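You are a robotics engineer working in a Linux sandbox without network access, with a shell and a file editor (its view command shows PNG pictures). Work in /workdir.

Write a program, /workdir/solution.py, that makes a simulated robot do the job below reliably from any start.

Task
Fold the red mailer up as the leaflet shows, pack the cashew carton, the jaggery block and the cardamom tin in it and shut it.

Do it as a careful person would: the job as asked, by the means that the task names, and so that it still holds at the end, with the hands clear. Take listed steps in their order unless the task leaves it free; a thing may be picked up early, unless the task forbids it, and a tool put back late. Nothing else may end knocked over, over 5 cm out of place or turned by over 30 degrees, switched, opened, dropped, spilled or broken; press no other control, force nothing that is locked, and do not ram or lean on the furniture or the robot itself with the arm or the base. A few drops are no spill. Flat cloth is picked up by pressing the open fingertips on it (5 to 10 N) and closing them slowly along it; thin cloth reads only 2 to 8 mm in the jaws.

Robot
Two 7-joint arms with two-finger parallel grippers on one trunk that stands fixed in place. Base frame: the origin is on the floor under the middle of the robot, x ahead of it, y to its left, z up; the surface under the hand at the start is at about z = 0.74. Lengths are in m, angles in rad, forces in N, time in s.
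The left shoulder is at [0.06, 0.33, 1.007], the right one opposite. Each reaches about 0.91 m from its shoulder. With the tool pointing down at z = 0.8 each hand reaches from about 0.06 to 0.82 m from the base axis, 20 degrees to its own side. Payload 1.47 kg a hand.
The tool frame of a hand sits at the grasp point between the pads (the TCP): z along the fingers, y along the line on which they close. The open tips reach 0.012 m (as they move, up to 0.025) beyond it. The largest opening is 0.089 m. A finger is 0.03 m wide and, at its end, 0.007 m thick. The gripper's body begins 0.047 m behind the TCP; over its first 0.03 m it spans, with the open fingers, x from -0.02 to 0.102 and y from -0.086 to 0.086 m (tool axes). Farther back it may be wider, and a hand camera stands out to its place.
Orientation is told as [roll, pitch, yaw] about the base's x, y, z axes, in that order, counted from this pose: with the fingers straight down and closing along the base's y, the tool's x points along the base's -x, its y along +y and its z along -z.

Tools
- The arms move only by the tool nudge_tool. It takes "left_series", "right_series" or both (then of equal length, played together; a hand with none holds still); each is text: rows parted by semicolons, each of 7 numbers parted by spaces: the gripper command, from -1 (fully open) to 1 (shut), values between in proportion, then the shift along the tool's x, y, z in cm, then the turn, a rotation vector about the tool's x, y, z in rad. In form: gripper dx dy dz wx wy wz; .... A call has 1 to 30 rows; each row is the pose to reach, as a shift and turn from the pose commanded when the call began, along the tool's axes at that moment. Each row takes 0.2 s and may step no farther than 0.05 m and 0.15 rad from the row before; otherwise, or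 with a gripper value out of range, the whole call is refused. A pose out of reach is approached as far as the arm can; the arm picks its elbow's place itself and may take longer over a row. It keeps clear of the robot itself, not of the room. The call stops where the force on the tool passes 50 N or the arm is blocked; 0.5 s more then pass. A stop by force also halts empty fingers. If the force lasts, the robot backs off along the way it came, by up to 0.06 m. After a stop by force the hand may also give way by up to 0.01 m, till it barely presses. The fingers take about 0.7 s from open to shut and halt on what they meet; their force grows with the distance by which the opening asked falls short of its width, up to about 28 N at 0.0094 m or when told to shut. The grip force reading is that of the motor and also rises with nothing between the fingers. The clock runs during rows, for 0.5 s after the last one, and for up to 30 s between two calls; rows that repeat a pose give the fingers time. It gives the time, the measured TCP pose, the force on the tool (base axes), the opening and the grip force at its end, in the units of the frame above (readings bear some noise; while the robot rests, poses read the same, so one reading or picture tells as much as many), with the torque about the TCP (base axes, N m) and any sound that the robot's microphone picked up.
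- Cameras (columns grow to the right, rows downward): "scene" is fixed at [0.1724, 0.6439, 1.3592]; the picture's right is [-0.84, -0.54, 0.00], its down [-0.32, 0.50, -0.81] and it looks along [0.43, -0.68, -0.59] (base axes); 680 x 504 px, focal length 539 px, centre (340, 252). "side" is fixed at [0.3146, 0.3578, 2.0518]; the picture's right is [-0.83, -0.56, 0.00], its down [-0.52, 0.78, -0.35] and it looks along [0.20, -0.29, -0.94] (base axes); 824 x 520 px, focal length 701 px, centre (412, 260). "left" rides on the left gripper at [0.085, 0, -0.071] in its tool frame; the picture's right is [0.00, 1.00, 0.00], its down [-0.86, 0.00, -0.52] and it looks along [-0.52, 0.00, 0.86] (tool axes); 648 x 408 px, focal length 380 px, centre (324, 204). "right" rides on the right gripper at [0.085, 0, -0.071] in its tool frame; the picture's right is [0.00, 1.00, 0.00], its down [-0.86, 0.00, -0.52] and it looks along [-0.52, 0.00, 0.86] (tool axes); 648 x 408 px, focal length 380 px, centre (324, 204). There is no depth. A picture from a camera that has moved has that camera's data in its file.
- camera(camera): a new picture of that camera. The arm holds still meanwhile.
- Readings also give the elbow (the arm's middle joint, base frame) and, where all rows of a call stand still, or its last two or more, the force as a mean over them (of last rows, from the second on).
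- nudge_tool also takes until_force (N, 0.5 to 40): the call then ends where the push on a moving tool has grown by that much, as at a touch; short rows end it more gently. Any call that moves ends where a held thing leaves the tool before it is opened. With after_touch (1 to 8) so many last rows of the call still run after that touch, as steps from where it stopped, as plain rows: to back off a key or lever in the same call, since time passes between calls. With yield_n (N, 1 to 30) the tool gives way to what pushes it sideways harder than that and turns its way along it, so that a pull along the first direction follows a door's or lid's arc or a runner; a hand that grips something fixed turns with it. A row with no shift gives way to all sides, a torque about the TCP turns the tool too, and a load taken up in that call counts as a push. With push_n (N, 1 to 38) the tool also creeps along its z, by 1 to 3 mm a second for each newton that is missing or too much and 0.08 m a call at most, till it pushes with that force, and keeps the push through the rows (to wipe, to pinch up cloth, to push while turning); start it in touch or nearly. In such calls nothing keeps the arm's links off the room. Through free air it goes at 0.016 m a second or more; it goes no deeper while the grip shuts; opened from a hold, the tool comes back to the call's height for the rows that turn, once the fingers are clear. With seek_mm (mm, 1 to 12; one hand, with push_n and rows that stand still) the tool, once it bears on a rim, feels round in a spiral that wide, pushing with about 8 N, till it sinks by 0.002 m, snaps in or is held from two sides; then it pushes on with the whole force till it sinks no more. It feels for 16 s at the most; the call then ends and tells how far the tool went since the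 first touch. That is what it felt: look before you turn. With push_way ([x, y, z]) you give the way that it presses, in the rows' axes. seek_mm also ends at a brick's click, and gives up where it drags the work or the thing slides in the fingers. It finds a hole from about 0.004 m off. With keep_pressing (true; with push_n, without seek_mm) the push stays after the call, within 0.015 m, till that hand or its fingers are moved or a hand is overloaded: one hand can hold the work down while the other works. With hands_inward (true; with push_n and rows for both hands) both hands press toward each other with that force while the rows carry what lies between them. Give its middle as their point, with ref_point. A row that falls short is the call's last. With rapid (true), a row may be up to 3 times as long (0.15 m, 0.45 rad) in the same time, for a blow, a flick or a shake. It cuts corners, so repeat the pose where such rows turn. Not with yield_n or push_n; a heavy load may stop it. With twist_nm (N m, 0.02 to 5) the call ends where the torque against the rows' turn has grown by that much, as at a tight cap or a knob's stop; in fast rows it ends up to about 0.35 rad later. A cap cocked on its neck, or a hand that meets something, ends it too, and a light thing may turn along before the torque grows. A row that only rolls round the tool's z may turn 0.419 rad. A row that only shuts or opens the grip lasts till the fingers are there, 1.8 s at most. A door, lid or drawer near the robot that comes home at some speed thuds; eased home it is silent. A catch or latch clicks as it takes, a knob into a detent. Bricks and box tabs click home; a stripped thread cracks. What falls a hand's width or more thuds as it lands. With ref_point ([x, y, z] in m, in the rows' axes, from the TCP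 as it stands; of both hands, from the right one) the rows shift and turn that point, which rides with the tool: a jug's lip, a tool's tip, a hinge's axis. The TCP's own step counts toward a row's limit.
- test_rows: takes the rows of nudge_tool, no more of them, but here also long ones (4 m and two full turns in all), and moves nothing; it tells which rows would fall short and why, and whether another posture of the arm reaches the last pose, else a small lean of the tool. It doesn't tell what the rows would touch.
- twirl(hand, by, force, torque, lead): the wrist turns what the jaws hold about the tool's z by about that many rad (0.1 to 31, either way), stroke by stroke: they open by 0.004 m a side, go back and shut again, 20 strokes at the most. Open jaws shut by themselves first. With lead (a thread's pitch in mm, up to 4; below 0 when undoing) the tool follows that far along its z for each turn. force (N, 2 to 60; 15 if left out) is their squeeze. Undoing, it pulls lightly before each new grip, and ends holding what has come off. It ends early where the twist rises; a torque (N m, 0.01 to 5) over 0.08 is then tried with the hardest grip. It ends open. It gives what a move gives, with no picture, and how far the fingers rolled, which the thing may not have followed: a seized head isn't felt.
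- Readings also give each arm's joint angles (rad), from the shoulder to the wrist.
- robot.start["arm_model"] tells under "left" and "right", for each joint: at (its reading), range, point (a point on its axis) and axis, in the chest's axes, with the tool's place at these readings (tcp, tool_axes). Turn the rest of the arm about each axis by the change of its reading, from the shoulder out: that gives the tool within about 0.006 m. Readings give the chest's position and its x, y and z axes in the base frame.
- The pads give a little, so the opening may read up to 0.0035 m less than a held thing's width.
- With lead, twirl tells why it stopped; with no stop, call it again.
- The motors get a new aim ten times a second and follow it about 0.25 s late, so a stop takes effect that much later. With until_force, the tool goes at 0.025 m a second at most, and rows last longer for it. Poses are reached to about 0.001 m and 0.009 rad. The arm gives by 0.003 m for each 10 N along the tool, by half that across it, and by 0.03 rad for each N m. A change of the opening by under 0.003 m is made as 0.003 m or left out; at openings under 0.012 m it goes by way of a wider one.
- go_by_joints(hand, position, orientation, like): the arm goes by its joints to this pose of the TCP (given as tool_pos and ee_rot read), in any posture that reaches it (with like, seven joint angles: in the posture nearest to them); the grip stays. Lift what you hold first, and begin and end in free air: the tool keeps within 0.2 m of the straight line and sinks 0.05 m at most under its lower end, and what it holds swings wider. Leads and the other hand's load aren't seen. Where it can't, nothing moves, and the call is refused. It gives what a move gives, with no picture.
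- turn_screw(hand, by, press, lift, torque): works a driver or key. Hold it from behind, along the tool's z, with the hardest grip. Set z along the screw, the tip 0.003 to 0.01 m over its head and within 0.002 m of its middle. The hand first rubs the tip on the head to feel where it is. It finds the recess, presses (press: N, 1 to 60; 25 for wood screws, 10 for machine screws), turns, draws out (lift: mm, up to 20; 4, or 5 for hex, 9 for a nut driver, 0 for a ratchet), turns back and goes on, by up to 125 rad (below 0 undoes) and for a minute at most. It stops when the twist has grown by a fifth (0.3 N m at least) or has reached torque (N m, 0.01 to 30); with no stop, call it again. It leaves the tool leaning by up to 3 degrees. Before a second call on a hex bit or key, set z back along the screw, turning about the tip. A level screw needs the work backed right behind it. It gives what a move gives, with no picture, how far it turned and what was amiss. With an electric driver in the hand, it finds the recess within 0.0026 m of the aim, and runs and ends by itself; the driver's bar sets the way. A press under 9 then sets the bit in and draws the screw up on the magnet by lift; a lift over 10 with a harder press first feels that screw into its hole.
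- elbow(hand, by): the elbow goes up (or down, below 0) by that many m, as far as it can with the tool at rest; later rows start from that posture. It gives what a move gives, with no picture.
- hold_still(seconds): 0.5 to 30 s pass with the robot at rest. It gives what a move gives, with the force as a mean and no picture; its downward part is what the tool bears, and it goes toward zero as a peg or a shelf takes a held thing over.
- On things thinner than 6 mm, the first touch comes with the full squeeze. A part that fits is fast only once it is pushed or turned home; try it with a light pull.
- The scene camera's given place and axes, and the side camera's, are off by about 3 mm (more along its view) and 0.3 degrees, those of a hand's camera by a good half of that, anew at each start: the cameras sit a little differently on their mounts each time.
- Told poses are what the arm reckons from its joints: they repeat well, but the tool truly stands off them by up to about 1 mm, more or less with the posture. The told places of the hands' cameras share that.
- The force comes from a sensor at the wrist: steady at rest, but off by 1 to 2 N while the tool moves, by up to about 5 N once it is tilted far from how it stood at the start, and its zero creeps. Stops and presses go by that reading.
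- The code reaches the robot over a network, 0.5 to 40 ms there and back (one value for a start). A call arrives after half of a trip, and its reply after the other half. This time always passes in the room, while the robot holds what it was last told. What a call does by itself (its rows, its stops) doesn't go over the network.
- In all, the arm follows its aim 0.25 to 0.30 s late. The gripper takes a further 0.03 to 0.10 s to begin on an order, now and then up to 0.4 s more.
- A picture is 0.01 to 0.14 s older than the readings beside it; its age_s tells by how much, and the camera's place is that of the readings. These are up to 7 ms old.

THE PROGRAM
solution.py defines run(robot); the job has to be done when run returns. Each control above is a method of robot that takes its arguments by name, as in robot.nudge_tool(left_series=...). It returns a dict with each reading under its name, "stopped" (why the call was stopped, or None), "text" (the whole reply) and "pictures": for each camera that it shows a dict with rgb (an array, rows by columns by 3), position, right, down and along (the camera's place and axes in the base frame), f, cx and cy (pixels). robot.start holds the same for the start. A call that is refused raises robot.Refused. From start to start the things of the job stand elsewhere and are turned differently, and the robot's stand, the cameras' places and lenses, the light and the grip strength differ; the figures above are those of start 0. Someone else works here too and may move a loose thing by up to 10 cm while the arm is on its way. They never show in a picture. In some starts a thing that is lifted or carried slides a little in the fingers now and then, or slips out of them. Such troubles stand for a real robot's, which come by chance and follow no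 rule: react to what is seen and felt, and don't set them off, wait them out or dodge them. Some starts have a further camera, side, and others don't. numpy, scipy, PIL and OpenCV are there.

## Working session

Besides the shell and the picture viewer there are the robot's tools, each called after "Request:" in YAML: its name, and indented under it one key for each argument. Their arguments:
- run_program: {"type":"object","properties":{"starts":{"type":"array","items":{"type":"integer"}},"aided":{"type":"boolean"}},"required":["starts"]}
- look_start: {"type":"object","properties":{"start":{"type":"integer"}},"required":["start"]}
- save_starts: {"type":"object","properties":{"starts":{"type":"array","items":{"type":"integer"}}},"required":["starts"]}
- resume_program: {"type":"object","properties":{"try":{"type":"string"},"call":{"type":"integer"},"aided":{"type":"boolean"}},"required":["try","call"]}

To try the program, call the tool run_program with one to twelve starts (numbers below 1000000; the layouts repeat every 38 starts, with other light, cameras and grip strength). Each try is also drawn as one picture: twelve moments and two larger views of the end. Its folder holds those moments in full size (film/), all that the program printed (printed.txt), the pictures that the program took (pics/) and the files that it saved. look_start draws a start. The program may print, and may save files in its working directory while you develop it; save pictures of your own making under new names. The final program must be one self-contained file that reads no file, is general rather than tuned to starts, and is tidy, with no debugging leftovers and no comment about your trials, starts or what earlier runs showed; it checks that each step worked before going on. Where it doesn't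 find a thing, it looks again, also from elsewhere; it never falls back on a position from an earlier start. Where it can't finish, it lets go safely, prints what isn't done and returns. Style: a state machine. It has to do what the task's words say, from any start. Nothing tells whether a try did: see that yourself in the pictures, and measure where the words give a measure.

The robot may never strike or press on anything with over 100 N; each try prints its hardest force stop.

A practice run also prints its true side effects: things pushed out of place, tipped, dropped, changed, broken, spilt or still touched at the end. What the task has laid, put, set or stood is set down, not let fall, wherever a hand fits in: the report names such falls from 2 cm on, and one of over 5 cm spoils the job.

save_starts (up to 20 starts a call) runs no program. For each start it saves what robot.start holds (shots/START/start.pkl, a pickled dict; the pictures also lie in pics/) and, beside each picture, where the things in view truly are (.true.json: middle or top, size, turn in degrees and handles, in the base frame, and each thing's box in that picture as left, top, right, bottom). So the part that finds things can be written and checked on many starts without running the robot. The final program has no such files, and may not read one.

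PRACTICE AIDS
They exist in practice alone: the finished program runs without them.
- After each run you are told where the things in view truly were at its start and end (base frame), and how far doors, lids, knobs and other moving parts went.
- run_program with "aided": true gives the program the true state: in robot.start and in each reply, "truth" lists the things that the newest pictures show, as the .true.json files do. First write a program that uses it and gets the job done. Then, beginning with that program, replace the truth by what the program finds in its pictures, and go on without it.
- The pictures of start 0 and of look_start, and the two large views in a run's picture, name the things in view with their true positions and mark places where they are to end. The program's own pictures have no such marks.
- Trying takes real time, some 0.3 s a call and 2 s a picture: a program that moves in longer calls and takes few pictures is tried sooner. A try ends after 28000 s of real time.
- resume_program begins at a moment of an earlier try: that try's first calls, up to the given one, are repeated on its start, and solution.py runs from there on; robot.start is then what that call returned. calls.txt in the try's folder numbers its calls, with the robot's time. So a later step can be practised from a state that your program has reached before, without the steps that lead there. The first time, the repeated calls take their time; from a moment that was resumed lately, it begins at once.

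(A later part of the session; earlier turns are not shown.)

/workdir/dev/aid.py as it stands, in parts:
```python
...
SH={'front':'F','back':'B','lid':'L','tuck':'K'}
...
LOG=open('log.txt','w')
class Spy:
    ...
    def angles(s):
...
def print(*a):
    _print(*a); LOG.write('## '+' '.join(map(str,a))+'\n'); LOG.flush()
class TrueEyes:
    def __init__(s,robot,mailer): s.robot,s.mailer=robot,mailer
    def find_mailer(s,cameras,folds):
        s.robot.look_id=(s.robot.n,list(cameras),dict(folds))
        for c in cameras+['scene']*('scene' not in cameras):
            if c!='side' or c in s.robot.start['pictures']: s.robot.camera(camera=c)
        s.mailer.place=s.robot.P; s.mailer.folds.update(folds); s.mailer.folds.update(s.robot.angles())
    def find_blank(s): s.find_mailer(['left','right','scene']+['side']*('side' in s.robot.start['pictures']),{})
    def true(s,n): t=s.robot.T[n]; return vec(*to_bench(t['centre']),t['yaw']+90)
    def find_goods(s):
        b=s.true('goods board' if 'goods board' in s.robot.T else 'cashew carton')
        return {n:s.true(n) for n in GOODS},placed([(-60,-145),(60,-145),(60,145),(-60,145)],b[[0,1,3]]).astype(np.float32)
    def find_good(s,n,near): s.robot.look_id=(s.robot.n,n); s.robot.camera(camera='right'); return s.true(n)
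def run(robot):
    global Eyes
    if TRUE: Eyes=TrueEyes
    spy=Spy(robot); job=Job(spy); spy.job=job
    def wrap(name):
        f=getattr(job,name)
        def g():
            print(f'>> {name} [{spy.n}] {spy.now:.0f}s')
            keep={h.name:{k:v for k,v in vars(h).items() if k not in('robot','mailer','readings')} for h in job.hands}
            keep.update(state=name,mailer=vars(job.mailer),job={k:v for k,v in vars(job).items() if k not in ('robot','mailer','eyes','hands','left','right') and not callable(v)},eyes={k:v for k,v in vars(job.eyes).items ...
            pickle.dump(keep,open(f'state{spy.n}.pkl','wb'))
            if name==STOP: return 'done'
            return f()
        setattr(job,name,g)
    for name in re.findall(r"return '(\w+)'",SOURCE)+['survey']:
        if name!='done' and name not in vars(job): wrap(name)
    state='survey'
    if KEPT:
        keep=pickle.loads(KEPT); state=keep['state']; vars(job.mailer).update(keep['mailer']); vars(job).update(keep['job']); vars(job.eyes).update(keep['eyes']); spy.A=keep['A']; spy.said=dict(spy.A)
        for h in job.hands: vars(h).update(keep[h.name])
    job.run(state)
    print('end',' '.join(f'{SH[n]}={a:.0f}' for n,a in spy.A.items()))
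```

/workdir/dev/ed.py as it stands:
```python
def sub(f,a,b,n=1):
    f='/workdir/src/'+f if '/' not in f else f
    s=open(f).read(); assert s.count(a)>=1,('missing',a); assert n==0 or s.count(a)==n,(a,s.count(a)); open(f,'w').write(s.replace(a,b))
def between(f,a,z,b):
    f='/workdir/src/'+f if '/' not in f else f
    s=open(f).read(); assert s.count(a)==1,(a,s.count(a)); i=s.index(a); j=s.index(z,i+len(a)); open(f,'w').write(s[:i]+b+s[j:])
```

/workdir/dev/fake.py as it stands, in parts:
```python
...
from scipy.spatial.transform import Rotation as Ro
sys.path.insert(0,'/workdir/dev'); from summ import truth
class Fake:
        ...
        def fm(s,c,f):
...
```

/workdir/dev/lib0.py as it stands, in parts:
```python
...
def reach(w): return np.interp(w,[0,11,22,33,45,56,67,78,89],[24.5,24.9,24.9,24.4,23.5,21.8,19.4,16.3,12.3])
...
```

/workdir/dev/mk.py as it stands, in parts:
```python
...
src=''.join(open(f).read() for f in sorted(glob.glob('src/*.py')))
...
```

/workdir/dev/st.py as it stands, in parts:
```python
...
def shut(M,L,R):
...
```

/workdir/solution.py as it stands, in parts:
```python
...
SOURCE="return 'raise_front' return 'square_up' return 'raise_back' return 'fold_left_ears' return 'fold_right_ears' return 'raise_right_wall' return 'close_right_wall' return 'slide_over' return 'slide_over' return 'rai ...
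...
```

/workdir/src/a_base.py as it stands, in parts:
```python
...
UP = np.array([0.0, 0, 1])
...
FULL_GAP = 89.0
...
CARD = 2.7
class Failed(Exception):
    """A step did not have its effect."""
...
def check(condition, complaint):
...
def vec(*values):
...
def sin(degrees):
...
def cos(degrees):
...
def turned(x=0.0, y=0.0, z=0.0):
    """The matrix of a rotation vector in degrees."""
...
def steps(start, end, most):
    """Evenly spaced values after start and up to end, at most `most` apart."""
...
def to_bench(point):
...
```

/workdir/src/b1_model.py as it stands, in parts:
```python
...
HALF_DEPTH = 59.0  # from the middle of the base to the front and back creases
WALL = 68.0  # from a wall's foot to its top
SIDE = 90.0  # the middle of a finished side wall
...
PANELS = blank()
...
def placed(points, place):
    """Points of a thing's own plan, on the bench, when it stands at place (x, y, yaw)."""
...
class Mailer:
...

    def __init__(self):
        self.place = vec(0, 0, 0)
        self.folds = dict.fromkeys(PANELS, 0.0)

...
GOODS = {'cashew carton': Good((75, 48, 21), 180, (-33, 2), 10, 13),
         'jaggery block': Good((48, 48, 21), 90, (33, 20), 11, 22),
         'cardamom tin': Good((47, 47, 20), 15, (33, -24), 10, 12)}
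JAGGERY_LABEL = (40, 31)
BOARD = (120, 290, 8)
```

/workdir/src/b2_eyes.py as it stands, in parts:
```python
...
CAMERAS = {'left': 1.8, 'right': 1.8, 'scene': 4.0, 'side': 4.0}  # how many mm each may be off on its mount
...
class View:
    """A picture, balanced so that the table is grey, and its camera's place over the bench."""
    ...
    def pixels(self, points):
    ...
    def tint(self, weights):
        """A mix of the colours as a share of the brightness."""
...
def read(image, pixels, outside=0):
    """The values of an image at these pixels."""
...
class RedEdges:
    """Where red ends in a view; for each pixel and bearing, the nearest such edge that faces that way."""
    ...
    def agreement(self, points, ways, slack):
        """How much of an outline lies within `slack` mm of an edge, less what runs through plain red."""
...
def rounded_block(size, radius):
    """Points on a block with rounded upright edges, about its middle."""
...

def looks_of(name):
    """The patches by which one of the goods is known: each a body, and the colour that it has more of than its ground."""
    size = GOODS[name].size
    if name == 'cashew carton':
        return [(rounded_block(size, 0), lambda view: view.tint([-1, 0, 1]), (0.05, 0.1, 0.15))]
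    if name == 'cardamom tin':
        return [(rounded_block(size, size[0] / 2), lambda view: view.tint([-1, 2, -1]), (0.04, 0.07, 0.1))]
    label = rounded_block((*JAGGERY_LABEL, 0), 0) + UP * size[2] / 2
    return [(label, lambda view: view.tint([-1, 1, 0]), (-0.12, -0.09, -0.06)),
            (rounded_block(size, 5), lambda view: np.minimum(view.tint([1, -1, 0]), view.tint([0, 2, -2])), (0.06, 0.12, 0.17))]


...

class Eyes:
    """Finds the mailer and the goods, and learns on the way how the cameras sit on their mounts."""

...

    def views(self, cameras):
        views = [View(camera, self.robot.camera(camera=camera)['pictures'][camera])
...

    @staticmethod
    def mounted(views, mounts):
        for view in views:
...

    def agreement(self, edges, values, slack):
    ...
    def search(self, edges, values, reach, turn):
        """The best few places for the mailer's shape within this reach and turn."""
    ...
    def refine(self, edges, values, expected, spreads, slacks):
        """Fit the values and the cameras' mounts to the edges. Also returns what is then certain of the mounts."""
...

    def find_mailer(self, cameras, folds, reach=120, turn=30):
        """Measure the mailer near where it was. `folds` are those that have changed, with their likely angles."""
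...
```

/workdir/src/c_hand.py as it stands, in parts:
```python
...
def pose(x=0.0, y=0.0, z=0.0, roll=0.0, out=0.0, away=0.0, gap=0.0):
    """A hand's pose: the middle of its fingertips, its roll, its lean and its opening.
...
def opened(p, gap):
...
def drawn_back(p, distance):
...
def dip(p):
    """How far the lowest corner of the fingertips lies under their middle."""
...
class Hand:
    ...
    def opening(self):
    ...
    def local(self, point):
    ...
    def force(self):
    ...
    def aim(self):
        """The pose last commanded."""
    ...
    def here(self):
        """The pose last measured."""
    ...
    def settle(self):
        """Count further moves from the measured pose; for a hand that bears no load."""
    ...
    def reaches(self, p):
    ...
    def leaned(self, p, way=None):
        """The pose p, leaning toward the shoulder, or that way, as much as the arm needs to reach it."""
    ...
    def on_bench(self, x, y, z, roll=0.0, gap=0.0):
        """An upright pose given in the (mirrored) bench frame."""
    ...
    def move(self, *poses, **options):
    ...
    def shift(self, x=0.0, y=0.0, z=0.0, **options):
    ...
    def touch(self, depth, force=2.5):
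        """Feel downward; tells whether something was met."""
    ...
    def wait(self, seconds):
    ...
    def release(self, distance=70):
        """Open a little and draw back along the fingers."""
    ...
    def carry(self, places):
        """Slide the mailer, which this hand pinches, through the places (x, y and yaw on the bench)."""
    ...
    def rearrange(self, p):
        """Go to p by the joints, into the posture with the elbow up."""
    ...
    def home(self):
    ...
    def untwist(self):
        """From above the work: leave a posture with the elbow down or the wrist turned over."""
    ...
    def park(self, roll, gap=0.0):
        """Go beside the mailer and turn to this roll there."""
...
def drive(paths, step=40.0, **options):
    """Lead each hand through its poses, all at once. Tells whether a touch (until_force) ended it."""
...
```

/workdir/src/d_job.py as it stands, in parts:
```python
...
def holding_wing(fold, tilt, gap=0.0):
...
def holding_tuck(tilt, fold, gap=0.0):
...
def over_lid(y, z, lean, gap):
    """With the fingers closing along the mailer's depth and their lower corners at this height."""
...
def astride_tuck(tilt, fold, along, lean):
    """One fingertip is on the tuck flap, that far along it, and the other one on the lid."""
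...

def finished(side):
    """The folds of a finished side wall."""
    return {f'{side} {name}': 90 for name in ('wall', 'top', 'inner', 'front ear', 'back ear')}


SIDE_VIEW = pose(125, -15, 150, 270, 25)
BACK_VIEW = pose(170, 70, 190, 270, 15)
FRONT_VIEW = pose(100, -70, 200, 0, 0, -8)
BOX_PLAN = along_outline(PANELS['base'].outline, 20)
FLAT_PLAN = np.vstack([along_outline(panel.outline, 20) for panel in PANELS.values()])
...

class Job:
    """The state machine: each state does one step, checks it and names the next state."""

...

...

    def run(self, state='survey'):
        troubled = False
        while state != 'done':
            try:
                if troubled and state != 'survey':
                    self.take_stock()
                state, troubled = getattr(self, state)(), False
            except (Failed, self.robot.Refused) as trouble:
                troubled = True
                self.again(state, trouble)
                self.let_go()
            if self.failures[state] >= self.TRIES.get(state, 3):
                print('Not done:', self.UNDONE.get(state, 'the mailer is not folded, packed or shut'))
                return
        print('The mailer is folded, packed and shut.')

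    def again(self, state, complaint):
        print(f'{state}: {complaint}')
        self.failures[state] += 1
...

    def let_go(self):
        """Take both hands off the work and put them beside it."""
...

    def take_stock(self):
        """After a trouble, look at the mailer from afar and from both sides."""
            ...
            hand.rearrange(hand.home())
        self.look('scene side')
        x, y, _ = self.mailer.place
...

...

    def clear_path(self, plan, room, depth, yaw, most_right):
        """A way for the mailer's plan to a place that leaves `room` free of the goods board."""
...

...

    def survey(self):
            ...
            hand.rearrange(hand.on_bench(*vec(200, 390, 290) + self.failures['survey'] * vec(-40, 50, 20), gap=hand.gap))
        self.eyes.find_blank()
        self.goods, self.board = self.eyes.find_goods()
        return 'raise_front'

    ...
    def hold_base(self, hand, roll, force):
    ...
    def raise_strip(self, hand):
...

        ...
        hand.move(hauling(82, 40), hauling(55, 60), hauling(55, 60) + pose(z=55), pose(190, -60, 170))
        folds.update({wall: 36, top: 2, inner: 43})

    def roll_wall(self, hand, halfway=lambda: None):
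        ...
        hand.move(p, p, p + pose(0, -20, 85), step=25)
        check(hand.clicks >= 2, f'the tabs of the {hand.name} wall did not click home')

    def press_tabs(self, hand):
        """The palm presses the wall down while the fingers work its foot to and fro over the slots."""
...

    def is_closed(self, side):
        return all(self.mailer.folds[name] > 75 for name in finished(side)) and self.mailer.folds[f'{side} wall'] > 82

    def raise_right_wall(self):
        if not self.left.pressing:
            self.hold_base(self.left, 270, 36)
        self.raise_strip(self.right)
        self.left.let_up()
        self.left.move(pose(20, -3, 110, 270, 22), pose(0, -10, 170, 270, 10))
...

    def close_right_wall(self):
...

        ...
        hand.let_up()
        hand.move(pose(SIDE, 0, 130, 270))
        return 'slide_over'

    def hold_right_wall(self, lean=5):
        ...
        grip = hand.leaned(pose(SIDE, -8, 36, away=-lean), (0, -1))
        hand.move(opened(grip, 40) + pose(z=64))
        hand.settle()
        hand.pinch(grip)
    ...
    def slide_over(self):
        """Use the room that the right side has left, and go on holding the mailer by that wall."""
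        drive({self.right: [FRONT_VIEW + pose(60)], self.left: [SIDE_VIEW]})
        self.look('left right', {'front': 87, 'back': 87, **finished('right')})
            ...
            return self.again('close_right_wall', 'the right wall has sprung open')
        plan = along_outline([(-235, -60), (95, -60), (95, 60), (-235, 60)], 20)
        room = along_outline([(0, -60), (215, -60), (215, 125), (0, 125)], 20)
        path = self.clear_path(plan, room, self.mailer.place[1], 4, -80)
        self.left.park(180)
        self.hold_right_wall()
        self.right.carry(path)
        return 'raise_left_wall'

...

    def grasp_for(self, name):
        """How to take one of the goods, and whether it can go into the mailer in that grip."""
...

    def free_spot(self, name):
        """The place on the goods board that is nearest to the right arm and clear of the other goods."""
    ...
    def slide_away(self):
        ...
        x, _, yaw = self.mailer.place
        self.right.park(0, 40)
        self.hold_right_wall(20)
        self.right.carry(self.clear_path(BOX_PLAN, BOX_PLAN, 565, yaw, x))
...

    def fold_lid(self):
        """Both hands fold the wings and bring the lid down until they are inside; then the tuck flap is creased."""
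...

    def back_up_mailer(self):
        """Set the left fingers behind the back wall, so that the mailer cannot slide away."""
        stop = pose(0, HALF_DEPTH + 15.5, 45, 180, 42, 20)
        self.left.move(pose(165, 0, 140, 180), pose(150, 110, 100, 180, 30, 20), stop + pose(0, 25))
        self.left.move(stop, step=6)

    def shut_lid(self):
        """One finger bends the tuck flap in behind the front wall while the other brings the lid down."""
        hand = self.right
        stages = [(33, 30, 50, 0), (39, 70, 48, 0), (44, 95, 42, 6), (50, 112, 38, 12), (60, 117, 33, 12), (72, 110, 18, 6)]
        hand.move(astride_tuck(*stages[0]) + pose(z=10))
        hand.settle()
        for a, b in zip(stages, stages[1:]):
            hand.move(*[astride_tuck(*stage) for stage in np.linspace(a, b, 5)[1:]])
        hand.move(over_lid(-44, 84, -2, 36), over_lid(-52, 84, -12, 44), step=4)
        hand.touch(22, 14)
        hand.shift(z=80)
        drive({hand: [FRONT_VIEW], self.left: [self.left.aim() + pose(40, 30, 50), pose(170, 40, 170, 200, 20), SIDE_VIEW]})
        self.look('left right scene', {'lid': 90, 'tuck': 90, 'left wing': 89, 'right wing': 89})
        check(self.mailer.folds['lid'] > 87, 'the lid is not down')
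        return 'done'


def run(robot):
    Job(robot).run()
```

View /tmp/v.png

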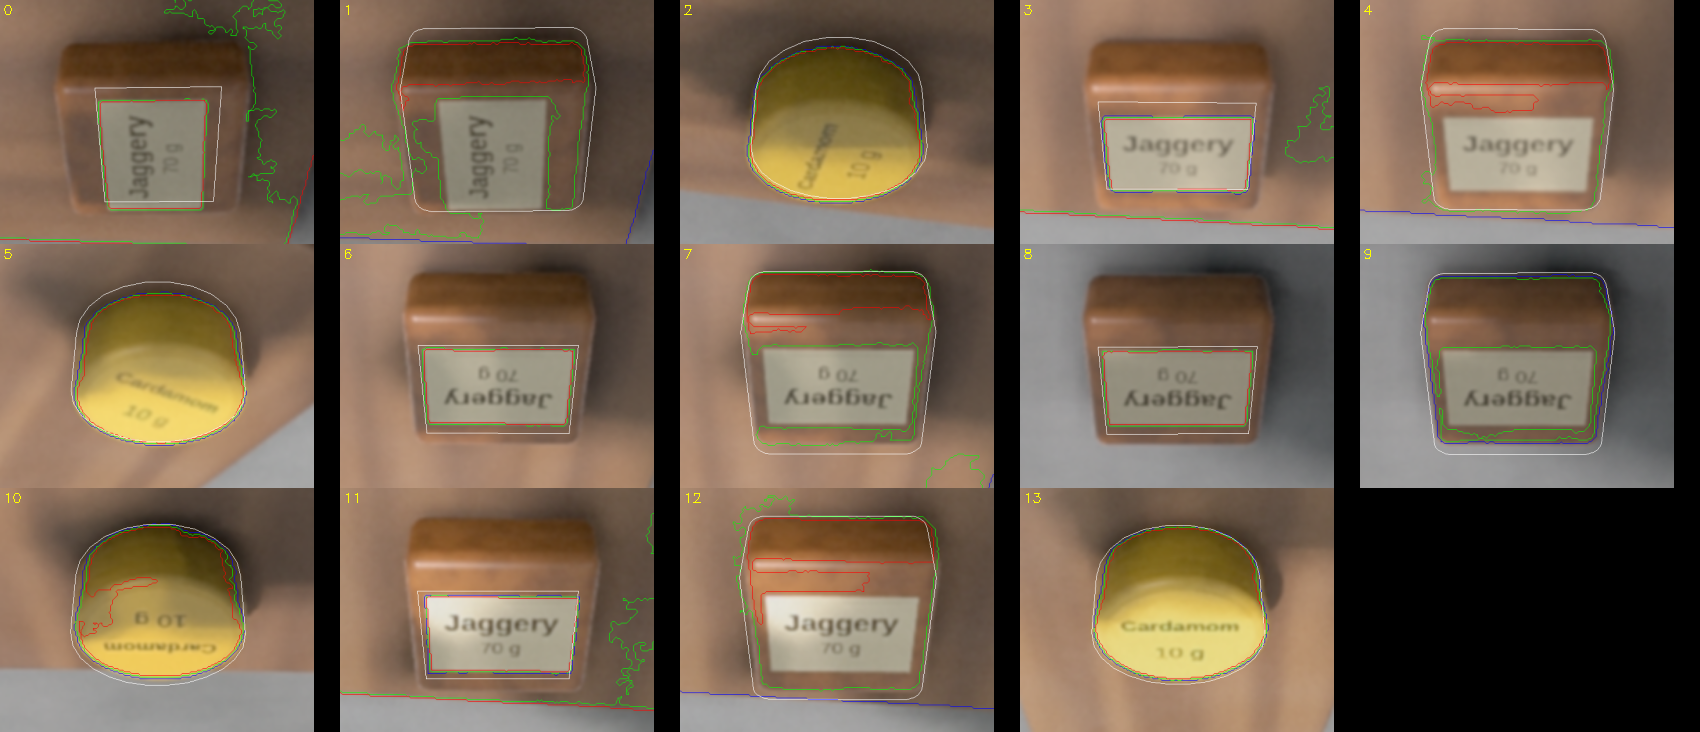

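```bash
cd /workdir && cat > /tmp/e.py <<'EOF'
import sys,re; sys.path.insert(0,'/workdir/dev')
from ed import *
E='b2_eyes.py'
sub('b1_model.py',"(40, 31)","(39.5, 27.5)")
between(E,"def looks_of(","class Eyes:",'''def patches(view, name):
    """How one of the goods shows: bodies, each with an image in which it is brighter than one of some levels."""
    size = GOODS[name].size
    if name == 'cashew carton':
        return [(rounded_block(size, 0), view.tint([-1, 0, 1]), (0.05, 0.1, 0.15))]
    if name == 'cardamom tin':
        return [(rounded_block(size, size[0] / 2), view.tint([-1, 2, -1]), (0.025, 0.05, 0.08))]
    label = rounded_block((*JAGGERY_LABEL, 0), 0) + UP * size[2] / 2
    reddish, yellowish = view.tint([1, -1, 0]), view.tint([0, 1, -1])
    return [(label, -reddish, (-0.12, -0.09, -0.06)),
            (label, np.minimum(-reddish, 3 * yellowish - 0.15), (-0.1, -0.07)),
            (rounded_block(size, 5), np.minimum(reddish, 2 * yellowish), (0.06, 0.12, 0.17))]


def fit_body(view, body, contour, height):
    """How well a body, lying on the table or the board, can cover this contour, and its place (x, y, z, yaw) then."""
    def misfit(values):
        shadow = cv2.convexHull(np.float32(view.pixels(body @ turned(z=values[2]).T + (*values[:2], z))))
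        shared = cv2.intersectConvexConvex(hull, shadow)[0]
        return -min(shared, area) / (cv2.contourArea(hull) + cv2.contourArea(shadow) - shared)

    hull = cv2.convexHull(np.float32(contour + [(0.5, 0), (0, 0.5), (-0.5, 0), (0, -0.5)]).reshape(-1, 2))
    area = cv2.contourArea(contour) + cv2.arcLength(contour, True) / 2
    rays = view.rays(hull[:, 0])
    plan = view.eye + rays * (height / 2 + body[:, 2].mean() + 4 - view.eye[2]) / np.minimum(rays[:, 2:], -0.1)
    (x, y), sides, yaw = cv2.minAreaRect(np.float32(plan[:, :2]))
    if not (0.7 < np.prod(sides) / np.prod(np.ptp(body, axis=0)[:2]) < 3.5 and abs(x) < 600 and 250 < y < 950):
        return 0, None
    around = view.pixels(rounded_block((84, 84, 0), 42) + (x, y, 4))
    red, green, blue = (read(view.rgb[..., channel], around) for channel in range(3))
    wooden = (red > 1.08 * green) & (green > 1.08 * blue) & (red < 1.7 * green)
    z = height / 2 + (BOARD[2] if wooden.mean() > 0.5 else CARD / 2)
    start = min((vec(x, y, yaw + turn) for turn in range(0, 180, 15)), key=misfit)
    best = minimize(misfit, start, method='Nelder-Mead',
                    options={'initial_simplex': start + 4 * np.eye(4, 3), 'xatol': 0.1, 'fatol': 1e-3})
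    return -best.fun, vec(*best.x[:2], z, best.x[2])


def sightings(view, name):
    """Everything in a view that may be this one of the goods: how well it matches, and its place."""
    for body, image, levels in patches(view, name):
        for level in levels:
            for contour in cv2.findContours(np.uint8(image > level), cv2.RETR_LIST, cv2.CHAIN_APPROX_SIMPLE)[0]:
                if cv2.contourArea(contour, True) < -50:
                    overlap, place = fit_body(view, body, contour, GOODS[name].size[2])
                    if overlap > 0.8:
                        yield overlap - norm(place[:3] - view.eye) / 8000, place


''')
between(E,"    def views(self","    @staticmethod",'''    def views(self, cameras=CAMERAS):
        views = [View(camera, self.robot.camera(camera=camera)['pictures'][camera])
                 for camera in cameras if camera != 'side' or camera in self.robot.start['pictures']]
        return self.mounted(views, self.mounts)

''')
s=open('/workdir/src/'+E).read()
s=s[:s.index("    def find_mailer(")]+'''    def scan(self, edges, values, index, likely, slack):
        """The values with one fold set to the angle that suits the edges best."""
        trials = np.tile(values, (33, 1))
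        trials[1:, index] = np.linspace(-8, 116, 32)
        return max(trials, key=lambda trial: self.agreement(edges, trial, slack) - np.sqrt(abs(trial[index] - likely)))

    def find_mailer(self, folds, views=None, reach=120, turn=30):
        """Measure the mailer near where it was. `folds` are those that have changed, with their likely angles."""
        edges = [RedEdges(view) for view in views or self.views()]
        loose = {name: index for index, name in enumerate(PANELS, 3) if name in ('front', 'back', 'lid', *folds)}
        expected = np.r_[self.mailer.place, list({**self.mailer.folds, **folds}.values())]
        rigid = np.r_[500, 500, 500, np.full(len(PANELS), 0.7)]
        spreads = np.r_[rigid[:3], [15 if name in folds else 6 if name in loose else 0.7 for name in PANELS]]
        fits = [self.refine(edges, start, expected, rigid, (12, 9, 6, 4))[0]
                for start in (expected, *self.search(edges, expected, reach, turn))]
        values = max(fits + [expected], key=lambda fit: self.agreement(edges, fit, 5))
        for slack in (6, 3):
            for index in loose.values():
                values = self.scan(edges, values, index, expected[index], slack)
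            values, mounts, certainty = self.refine(edges, values, expected, spreads, (slack, slack, 3, 2, 1.5))
        self.score = self.agreement(edges, values, 3) #DEV
        self.edges = edges #DEV
        check(self.agreement(edges, values, 3) > 45, 'the mailer is not to be seen')
        self.mounts, self.certainty = mounts, certainty
        self.mailer.place = values[:3]
        self.mailer.folds.update({name: values[index] for name, index in loose.items()})

    def find_good(self, name, near, views):
        """The place (x, y, z, yaw) of one of the goods, or None."""
        found = [sighting for view in views for sighting in sightings(view, name)]
        return max(found, key=lambda sighting: sighting[0] - norm((sighting[1] - near)[:2]) / 3000, default=(0, None))[1]

    def find_everything(self):
        """Find the flat mailer anywhere within reach. Returns the places of the goods and the corners of their board."""
        views = self.views()
        self.mailer.place = vec(-50, 520, 0)
        self.find_mailer({}, views, 300, 180)
        self.mailer.place[2] = (self.mailer.yaw + 180) % 360 - 180
        goods = {name: self.find_good(name, vec(0, 550, 0, 0), self.mounted(views, self.mounts)) for name in GOODS}
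        check(all(place is not None for place in goods.values()), 'not all the goods are to be seen')
        row = np.array(list(goods.values()))[:, :2]
        check(norm(row - row.mean(0), axis=1).max() < BOARD[1] / 2, 'the goods seen are not on one board')
        across = np.linalg.svd(row - row.mean(0))[2][1]
        corners = np.array([(-1, -1), (1, -1), (1, 1), (-1, 1)]) * BOARD[:2] / 2
        return goods, np.float32(placed(corners, vec(*row.mean(0), np.degrees(np.arctan2(across[1], across[0])))))
'''
open('/workdir/src/'+E,'w').write(s)

J='d_job.py'
s=open('/workdir/src/'+J).read()
s=re.sub(r"self\.look\((?:folder\.name \+ )?'[a-z ]*'(?:, )?","self.look(",s)
open('/workdir/src/'+J,'w').write(s)
between(J,"def finished(side):","SIDE_VIEW =",'''def finished(side):
    """The folds of a finished side wall."""
    return {f'{side} {name}': angle for name, angle in (('wall', 90), ('top', 84), ('inner', 96), ('front ear', 90), ('back ear', 90))}


''')
sub(J,"BOX_PLAN =","INSIDE_VIEW = pose(0, 0, 172, 0, 0, -3, FULL_GAP)\nBOX_PLAN =")
between(J,"class Job:","    def __init__",'''Stage = namedtuple('Stage', 'tries folds undone')  # folds: what a trouble may have left half done
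UNFOLDED, UNSHUT = 'the mailer is not folded up, packed or shut', 'the mailer is not shut'
LID_FLAPS = ('left wing', 'right wing', 'tuck')
STATES = {
    'survey': Stage(4, (), UNFOLDED),
    'raise_front': Stage(4, (), UNFOLDED),
    'square_up': Stage(3, (), UNFOLDED),
    'raise_back': Stage(4, ('base',), UNFOLDED),
    'fold_left_ears': Stage(3, ('left front ear', 'left back ear'), UNFOLDED),
    'fold_right_ears': Stage(3, ('right front ear', 'right back ear'), UNFOLDED),
    'raise_right_wall': Stage(3, finished('right'), UNFOLDED),
    'close_right_wall': Stage(3, finished('right'), UNFOLDED),
    'slide_over': Stage(3, (), UNFOLDED),
    'close_left_wall': Stage(4, finished('left'), UNFOLDED),
    'pack': Stage(10, (), 'the goods are not all packed and the mailer is not shut'),
    'slide_away': Stage(3, (), UNSHUT),
    'fold_wings': Stage(3, LID_FLAPS, UNSHUT),
    'crease_tuck': Stage(3, LID_FLAPS, UNSHUT),
    'shut_lid': Stage(3, LID_FLAPS, UNSHUT)}


class Job:
    """The state machine: each state does one step, checks it and names the next state."""

''')
between(J,"    def run(self, state","    def let_go",'''    def run(self, state='survey'):
        troubled = False
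        while state != 'done':
            try:
                if troubled and state != 'survey':
                    self.take_stock(STATES[state].folds)
                state, troubled = getattr(self, state)(), False
            except (Failed, self.robot.Refused) as trouble:
                print(f'{state}: {trouble}')
                self.failures[state] += 1
                troubled = True
                self.let_go()
                if self.failures[state] >= STATES[state].tries:
                    print('Not done:', STATES[state].undone)
                    return
        print('The mailer is folded, packed and shut.')

''')
between(J,"    def take_stock(","    def clear_path",'''    def take_stock(self, folds):
        """After a trouble, look at the mailer from above on both sides."""
        for hand in self.hands:
            hand.rearrange(hand.home())
        x, y, _ = self.mailer.place
        drive({hand: [hand.leaned(hand.on_bench(hand.sign * x + 130, y - 20, 290, 270))] for hand in self.hands})
        self.look({name: self.mailer.folds[name] for name in folds})

    def look(self, folds=None):
        """Measure the mailer anew, expecting these folds. Returns how far it had moved."""
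        before = self.mailer.place
        self.eyes.find_mailer(folds or {})
        return norm((self.mailer.place - before) * (1, 1, 2))

''')
sub(J,"""        self.eyes.find_blank()
        self.goods, self.board = self.eyes.find_goods()""","""        self.goods, self.board = self.eyes.find_everything()""")
sub(J,"""        self.look()
        self.hold_base(right, 90, 28)
""","""        self.look()
        self.hold_base(right, 90, 28)
        folds['base'] = 0
        self.look()
""")
between(J,"    def is_closed(","    def raise_right_wall",'''    def is_closed(self, side):
        """Only a wall that is held by its tabs stands upright."""
        closed = self.mailer.folds[f'{side} wall'] > 78
        if closed:
            self.mailer.folds.update(finished(side))
        return closed

''')
sub(J,"""        folds.update({wall: 36, top: 2, inner: 43})
""","""        self.look({wall: 36, inner: 43})
        check(folds[wall] > 25, f'the {wall} did not come up')
""")
sub(J,"""        self.look()
        check(self.mailer.folds['right wall'] > 25, 'the right wall did not come up')
""","""        self.look()
""")
sub(J,"""            self.look()
            check(self.mailer.folds['left wall'] > 25, 'the left wall did not come up')
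""","")
sub(J,"""wall did not click home')
""","""wall did not click home')
        self.mailer.folds.update(finished(hand.name))
""")
sub(J,"""        hand.move(pose(SIDE, 0, 130, 270))
        return 'slide_over'""","""        hand.move(pose(SIDE, 0, 130, 270), SIDE_VIEW)
        self.look({'front': 87, 'back': 87, 'right wall': 90})
        check(self.is_closed('right'), 'the right wall has sprung open')
        return 'slide_over'""")
between(J,"        drive({self.right: [FRONT_VIEW + pose(60)], self.left","        plan = along","")
sub(J,"raise_left_wall","close_left_wall",0)
sub(J,"self.look({'front': 89, 'back': 89, **finished('left')})","self.look({'front': 90, 'back': 90, 'left wall': 90})")
sub(J,"""        self.left.park(180)
        self.hold_right_wall()
        self.right.carry(path)""","""        self.left.park(180)
        self.hold_right_wall()
        self.right.carry(path)
        self.look()""")
sub(J,"""        hand.move(opened(grip, 40) + pose(z=64))
""","""        hand.park(0, 40)
        hand.move(opened(grip, 40) + pose(z=64))
""")
sub(J,"""        self.right.park(0, 40)
        self.hold_right_wall(20)""","""        self.hold_right_wall(20)""")

between(J,"    def grasp_for(","    def free_spot",'''    def in_mailer(self, name):
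        """Where one of the goods lies in the mailer and how it is turned from how it should lie, or None."""
        x, y, _ = self.right.local(self.goods[name][:3])
        half = GOODS[name].symmetry / 2
        if abs(x) < SIDE and abs(y) < HALF_DEPTH:
            return vec(x, y, (self.goods[name][3] - self.mailer.yaw - 90 + half) % (2 * half) - half)

    def is_placed(self, name):
        """Whether it lies where it leaves room for the other goods and for the lid's flaps."""
        good, place = GOODS[name], self.in_mailer(name)
        return place is not None and np.all(np.abs(place - (good.spot[0], good.spot[1] + good.slide, 0)) < 9)

    def grasp_for(self, name):
        """How to take one of the goods, and whether it can go into the mailer in that grip."""
        hand, good = self.right, GOODS[name]
        tip, gap = hand.local(self.goods[name][:3]), good.size[1] + 26
        if self.in_mailer(name) is not None:
            return pose(*tip, -self.in_mailer(name)[2], -tip[0] / 4, -12 - max(tip[1], 0) / 3, gap - 14), True
        rolls = (self.mailer.yaw - self.goods[name][3] + 90) % good.symmetry + np.arange(-180, 270, good.symmetry)
        rolls = rolls[(rolls > -8) & (rolls < 262)]

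        def leaning(roll, lean):
            return pose(*tip, roll, -lean * sin(roll), -lean * cos(roll), gap)

        if hand.reaches(leaning(rolls[0], good.lean)):
            return leaning(rolls[0], good.lean), True
        choices = [leaning(roll, sign * lean) for lean in range(0, 46, 3) for roll in rolls for sign in (1, -1)]
        grasp = next(filter(hand.reaches, choices), None)
        check(grasp is not None, f'the {name} is out of reach')
        return grasp, False

    def travel(self, p):
        """Take the right hand to p, round the upright lid."""
        hand = self.right
        if (hand.aim()[0] < 180) != (p[0] < 180):
            hand.move(pose(225, -45, max(p[2], hand.aim()[2], 150), 0, 0, -8, hand.gap))
        hand.move(p)

    def locate(self, name):
        """Find one of the goods: from above where it was, else from higher up and elsewhere. Returns how far it had moved."""
        hand, before = self.right, self.goods[name]
        x, y, _ = hand.local(before[:3])
        close = INSIDE_VIEW if self.in_mailer(name) is not None else pose(x, y + 35 * (x > 200), 120, gap=FULL_GAP)
        for view in (close, pose(max(x, 225), y - 40, 270, gap=FULL_GAP), INSIDE_VIEW, pose(170, -90, 250, gap=FULL_GAP)):
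            self.travel(hand.leaned(view))
            place = self.eyes.find_good(name, before, self.eyes.views(['right'] if view is close else CAMERAS))
            if place is not None:
                self.goods[name] = place
                return norm((place - before)[:2])
        raise Failed(f'the {name} is not to be seen')

    def pick(self, name):
        """Take one of the goods. Tells whether it can go into the mailer in this grip."""
        hand, width = self.right, GOODS[name].size[1]
        for _ in range(4):
            grasp, final = self.grasp_for(name)
            self.travel(drawn_back(grasp, 95))
            hand.move(drawn_back(grasp, 45), step=25)
            place = self.eyes.find_good(name, self.goods[name], self.eyes.views(['right']))
            if self.in_mailer(name) is not None or place is not None and norm((place - self.goods[name])[:2]) < 8:
                break
            hand.move(drawn_back(grasp, 95))
            self.locate(name)
        grasp, final = self.grasp_for(name)
        hand.move(drawn_back(grasp, 45), drawn_back(grasp, 22), step=20)
        check(not hand.move(grasp, step=5, until_force=6), f'the fingers do not get round the {name}')
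        hand.move(opened(grasp, width + 6), step=5)
        hand.move(*[opened(grasp, width - 5)] * 2)
        check(-3.5 < hand.opening() - width < 7, f'the {name} is not between the fingers')
        hand.loaded = True
        return final

    def set_down(self, p, slide=0):
        hand = self.right
        hand.move(p + pose(z=26), step=15)
        hand.move(p - pose(z=12), step=4, until_force=3)
        hand.loaded = False
        p = hand.here() + pose(0, slide, 1)
        hand.move(p, step=4)
        p = opened(p, hand.opening() + 9)
        hand.move(p, p)
        hand.move(drawn_back(p, 100), step=20)

    def pack(self):
        name = next((name for name in GOODS if name not in self.packed), None)
        if name is None:
            return 'slide_away'
        hand, good = self.right, GOODS[name]
        hand.park(0, FULL_GAP)
        self.left.park(270)
        self.left.move(pose(170, -15, 170, 270, 22))
        for _ in range(3):
            if self.locate(name) < 20:
                break
        if not self.is_placed(name):
            if not self.pick(name):
                self.bring_nearer(name)
                check(self.pick(name), f'the {name} lies too far away')
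            hand.move(hand.aim() + pose(z=30), step=15)
            if self.in_mailer(name) is None:
                hand.move(pose(205, -40, 50, 0, 0, -good.lean, hand.gap), step=30)
                self.look()
                hand.move(*[pose(*point, 0, out, -good.lean, hand.gap) for *point, out in
                            ((205, -40, 102, 0), (good.spot[0] * 0.7, min(good.spot[1], -10), 102, -good.spot[0] / 4))], step=30)
            spot = pose(*good.spot, CARD + good.size[2] / 2 + 3, 0, -good.spot[0] / 4, -good.lean, hand.gap)
            self.goods[name][:2] = placed(good.spot, self.mailer.place)
            self.set_down(spot, good.slide)
            self.travel(INSIDE_VIEW)
            self.look()
            self.locate(name)
            check(self.is_placed(name), f'the {name} does not lie in its place')
        self.packed.append(name)
        return 'pack'

    def bring_nearer(self, name):
        """Put what the hand holds where it can be taken in a better grip."""
        hand, spot = self.right, self.free_spot(name)
        goal = pose(*hand.local(spot), *hand.aim()[3:])
        hand.move(hand.aim() + pose(z=35), goal + pose(z=35), step=25)
        self.goods[name][:3] = spot
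        self.set_down(goal)
        hand.untwist()
        self.locate(name)

''')
between(J,"    def fold_lid(self):","    def back_up_mailer",'''    def fold_wings(self):
        """Both hands fold the wings in and bring the lid down until they are between the side walls."""
        def both(*poses):
            drive(dict.fromkeys(self.hands, poses))

        folds = self.mailer.folds
        for hand in self.hands:
            hand.park(90, 60)
        both(holding_wing(0, 0, 60) + pose(50, -12, 30))
        self.look()
        starts = {hand: vec(folds[hand.name + ' wing'], folds['back'] + folds['lid'] - 90) for hand in self.hands}
        grips = {hand: holding_wing(*start, 60 - start[0] / 3) for hand, start in starts.items()}
        drive({hand: [drawn_back(p, 35), p, *[opened(p, 0)] * 3] for hand, p in grips.items()}, step=20)
        check(all(1.5 < hand.opening() < 6 for hand in self.hands), 'a wing is not between the fingers')
        drive({hand: [holding_wing(*angles) for angles in np.linspace(start, (97, max(start[1], 0)), 16)[1:]]
               for hand, start in starts.items()})
        both(*[holding_wing(97, tilt) for tilt in steps(max(starts[self.left][1], 0), 35, 5)])
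        check(all(norm(hand.force()) < 12 for hand in self.hands), 'a wing is caught on its wall')
        folds.update({'lid': 35, 'left wing': 88, 'right wing': 88})
        self.left.pinching = True
        self.leave_wing(self.right)
        return 'crease_tuck'

    def leave_wing(self, hand):
        p = holding_wing(92, self.mailer.folds['lid'], 20)
        hand.pinching = False
        hand.move(p, p, drawn_back(p, 34), drawn_back(p, 34) + pose(65, 0, 20), pose(190, -30, 170, 180, 0, -5))

    def crease_tuck(self):
        hand, folds = self.right, self.mailer.folds
        if min(folds['left wing'], folds['right wing']) < 75:
            return 'fold_wings'
        start = folds['lid'], folds['tuck']
        hand.park(180)
        hand.move(drawn_back(holding_tuck(*start, 50), 70))
        hand.move(holding_tuck(*start, 50), *[holding_tuck(*start)] * 3, step=25)
        check(1.5 < hand.opening() < 6, 'the tuck flap is not between the fingers')
        if self.left.pinching:
            self.leave_wing(self.left)
        self.back_up_mailer()
        hand.move(*[holding_tuck(*angles) for angles in [*steps(start, (55, 30), 5), *steps((55, 30), (52, 98), 7)]])
        hand.wait(4)
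        hand.move(*[holding_tuck(*angles) for angles in steps((52, 98), (38 if start[0] < 50 else 24, 58), 6)])
        check(hand.opening() > 1.5, 'the tuck flap slipped out of the fingers')
        hand.release(60)
        hand.move(pose(110, -25, 205, 130, 45, 0, 55))
        self.look({'lid': 36, 'tuck': 55})
        return 'shut_lid'

''')
sub(J,"""        stop = pose(0, HALF_DEPTH + 15.5, 45, 180, 42, 20)
        self.left.move(pose(165, 0, 140, 180), pose(150, 110, 100, 180, 30, 20), stop + pose(0, 25))
""","""        stop = pose(0, HALF_DEPTH + 15.5, 45, 180, 42, 20)
        if norm(self.left.aim() - stop) > 40:
            self.left.park(180)
            self.left.move(pose(165, 0, 140, 180), pose(150, 110, 100, 180, 30, 20), stop + pose(0, 25))
""")
between(J,"    def shut_lid(self):","def run(robot)",'''    def shut_lid(self):
        """One finger bends the tuck flap in behind the front wall while the other brings the lid down."""
        hand, folds = self.right, self.mailer.folds
        stages = [(33, 30, 50, 0), (39, 70, 48, 0), (44, 95, 42, 6), (50, 112, 38, 12), (60, 117, 33, 12), (72, 110, 18, 6)]
        tucked = folds['lid'] > 55 and folds['tuck'] > 78
        if not tucked and not (folds['lid'] < 55 and folds['lid'] + folds['tuck'] > 70):
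            check(not self.failures['crease_tuck'] or self.failures['shut_lid'], 'the tuck flap does not stay bent')
            return 'crease_tuck'
        self.back_up_mailer()
        hand.move(astride_tuck(*stages[0]) + pose(z=10))
        hand.settle()
        if not tucked:
            hand.move(*[astride_tuck(*stage) for a, b in zip(stages, stages[1:]) for stage in np.linspace(a, b, 5)[1:]])
        hand.move(over_lid(-44, 84, -2, 36), over_lid(-52, 84, -12, 44), step=5)
        hand.touch(30 + 12 * self.failures['shut_lid'], 25)
        lowest = hand.here()[2] - dip(hand.here())
        hand.shift(z=85)
        drive({hand: [FRONT_VIEW], self.left: [self.left.aim() + pose(40, 30, 50), pose(170, 40, 170, 200, 20), SIDE_VIEW]})
        folds.update({'lid': 90, 'tuck': 89})
        self.look()
        check(lowest < WALL + 7 and folds['lid'] > 84, 'the lid is not down')
        return 'done'


''')
sub(J,"""            check(not self.failures['crease_tuck'] or self.failures['shut_lid'], 'the tuck flap does not stay bent')
""","")
sub(J,"""        self.look({'lid': 36, 'tuck': 55})
""","""        self.look({'lid': 36, 'tuck': 55})
        check(self.tuck_is_ready(), 'the lid and its tuck flap do not stay as they were bent')
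""")
sub(J,"if not tucked and not (folds['lid'] < 55 and folds['lid'] + folds['tuck'] > 70):","if not tucked and not self.tuck_is_ready():")
sub(J,"    def back_up_mailer(self):",'''    def tuck_is_ready(self):
        return self.mailer.folds['lid'] < 55 and self.mailer.folds['lid'] + self.mailer.folds['tuck'] > 70

    def back_up_mailer(self):''')

A='/workdir/dev/aid.py'
between(A,"class TrueEyes:","    def wrap(name):",'''def run(robot):
    spy=Spy(robot); job=Job(spy); spy.job=job
    E=job.eyes; fm,fg,vw=E.find_mailer,E.find_good,E.views
    def views(*a):
        spy.look_id=(spy.n,); return vw(*a)
    def find_mailer(folds,*a):
        n=spy.look_id[0] if a else spy.n; M=job.mailer; b=M.place.copy()
        pickle.dump(dict(folds=dict(folds),args=a[1:],belief=(b,dict(M.folds)),mounts=E.mounts,certainty=E.certainty),open(f'look{n:04d}.pkl','wb'))
        try: fm(folds,*a)
        finally:
            o=f"  look{n} s{E.score:.0f} at{np.round(M.place).astype(int)} d{np.round(turned(z=M.yaw).T@(M.place-b),1)} "+' '.join(f"{SH.get(k,'b')}{M.folds[k]:.0f}"+(f"/{spy.A[k]:.0f}" if k in spy.A and abs(spy.A[k]-M.folds[k])>3 else '') for k in dict.fromkeys(('front','back','lid',*folds)))
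            if spy.P is not None: o+=f" e{np.round(turned(z=M.yaw).T@(M.place-spy.P),1)}"
            LOG.write('  '+' '.join(o.split())+'\\n')
    def find_good(name,near,views):
        p=fg(name,near,views); t=spy.T.get(name)
        o=f"good{spy.look_id[0]} {name[:3]} "+('None' if p is None else f"{np.round(job.right.local(p[:3]),1)} {p[3]-job.mailer.yaw:.0f}"+(f" e{np.round(p[:3]-to_bench(t['centre']),1)}" if t else ''))
        LOG.write('  '+' '.join(o.split())+'\\n'); return p
    E.views,E.find_mailer,E.find_good=views,find_mailer,find_good
''')
sub(A,"""    for name in re.findall(r"return '(\\w+)'",SOURCE)+['survey']:
        if name!='done' and name not in vars(job): wrap(name)""","    for name in STATES: wrap(name)")
sub(A,"print(f'>> {name} [{spy.n}] {spy.now:.0f}s')","LOG.write(f'## >> {name} [{spy.n}] {spy.now:.0f}s\\n')")
sub(A,"if k not in('robot','mailer') and not callable(v)","if k not in('robot','mailer','edges') and not callable(v)")
sub(A,"    print('end',","    if spy.A: print('end',")
sub('/workdir/dev/mk.py',"out=src\n","out=src if 'final' not in A else ''.join(l for l in src.splitlines(True) if '#DEV' not in l)\n")
EOF
cp -r src /tmp/src_before_eyes; python3 /tmp/e.py && python3 dev/mk.py && grep -n "look(" src/d_job.py | head -40; cat dev/fake.py
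```

```text
1451 lines
198:        self.look({name: self.mailer.folds[name] for name in folds})
200:    def look(self, folds=None):
235:            if self.look() < 15:
239:        check(self.look() < 15, 'the mailer has moved')
249:        self.look({'front': 78})
278:        self.look()
281:        self.look()
293:            self.look({'back': 24 if height > 7 else 8, 'lid': 2})
301:        self.look({'back': 73, 'lid': 8})
322:            self.look(dict.fromkeys(ears, 86))
367:        self.look({wall: 36, inner: 43})
420:        self.look()
443:        self.look({'front': 87, 'back': 87, 'right wall': 90})
464:        self.look()
476:        self.look({'front': 90, 'back': 90, 'left wall': 90})
581:                self.look()
588:            self.look()
629:        self.look()
666:        self.look({'lid': 36, 'tuck': 55})
699:        self.look()
# a kinematic stand-in for the robot: checks row limits and code paths
import sys,pickle,numpy as np,json,glob,os
from scipy.spatial.transform import Rotation as Ro
sys.path.insert(0,'/workdir/dev'); from summ import truth
class Fake:
    class Refused(Exception): pass
    def __init__(s,n):
        s.start=pickle.load(open(f'/workdir/shots/{n}/start.pkl','rb')); s.start['truth']=list(truth(n).values()); s.r={k:v for k,v in s.start.items() if k not in('pictures','truth')}; s.r['text']=''; s.first=True
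    def camera(s,camera):
        s.k=getattr(s,'k',0)+1
        return dict(pictures={camera:s.start['pictures'][camera]},text='',truth=s.start['truth'] if s.k<5 else [])
    def hold_still(s,seconds): s.r['time_s']+=seconds; return dict(s.r)
    def go_by_joints(s,hand,position,orientation,like): s.r[hand+'_tool_pos']=position; s.r[hand+'_ee_rot']=orientation; s.r[hand+'_joint angles']=like; return dict(s.r)
    def nudge_tool(s,**kw):
        D=np.diag([-1.,1,-1])
        for h in ('left','right'):
            if h+'_series' in kw:
                rows=np.array([[float(v) for v in r.split()] for r in kw[h+'_series'].split(';')]); assert len(rows)<=30
                a=np.vstack([np.zeros(7),rows]); assert np.linalg.norm(np.diff(a[:,1:4],axis=0),axis=1).max()<=5,'step'
                R=Ro.from_rotvec(a[:,4:]); assert (R[:-1].inv()*R[1:]).magnitude().max()<=0.15,'turn'
                A=Ro.from_euler('xyz',s.r[h+'_ee_rot']).as_matrix()@D
                s.r[h+'_tool_pos']=s.r[h+'_tool_pos']+A@rows[-1,1:4]/100; s.r[h+'_ee_rot']=Ro.from_matrix(A@R[-1].as_matrix()@D).as_euler('xyz'); s.r[h+'_gripper_width']=(1-rows[-1,0])*0.0445
        s.r['time_s']+=0.2*len(rows)+0.5; return dict(s.r)
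if __name__=='__main__':
    os.makedirs('/tmp/fk',exist_ok=True); os.chdir('/tmp/fk')
    for n in map(int,sys.argv[1:]):
        G={}; exec(compile(open('/workdir/solution.py').read().replace('self.way > 1.6','self.way > -1'),'sol','exec'),G); G['check']=lambda c,m:None
        def fm(s,c,f):
            if not s.mailer.place.any(): s.robot.camera(camera='scene'); s.mailer.place=s.robot.P
            s.mailer.folds.update(f)
        G['TrueEyes'].find_mailer=fm; out=[]; G['_print']=lambda *a:out.append(' '.join(map(str,a)))
        cp=G['Job'].clear_path
        def c2(s,*a):
            p=cp(s,*a); out.append(f'{np.round(s.mailer.place)}->{np.round(p[-1])} bulge {(p[4][0]-(s.mailer.place[0]+p[-1][0])/2):.0f}'); return p
        G['Job'].clear_path=c2
        fs=G['Job'].free_spot; G['Job'].free_spot=lambda s,n:(out.append(n[:3]),fs(s,n))[1]
        G['run'](Fake(n)); print(n,*([o for o in out if not o.startswith(('>>','end','The'))] if len(sys.argv)>2 else out),sum(o.startswith('>> pack') for o in out))
```

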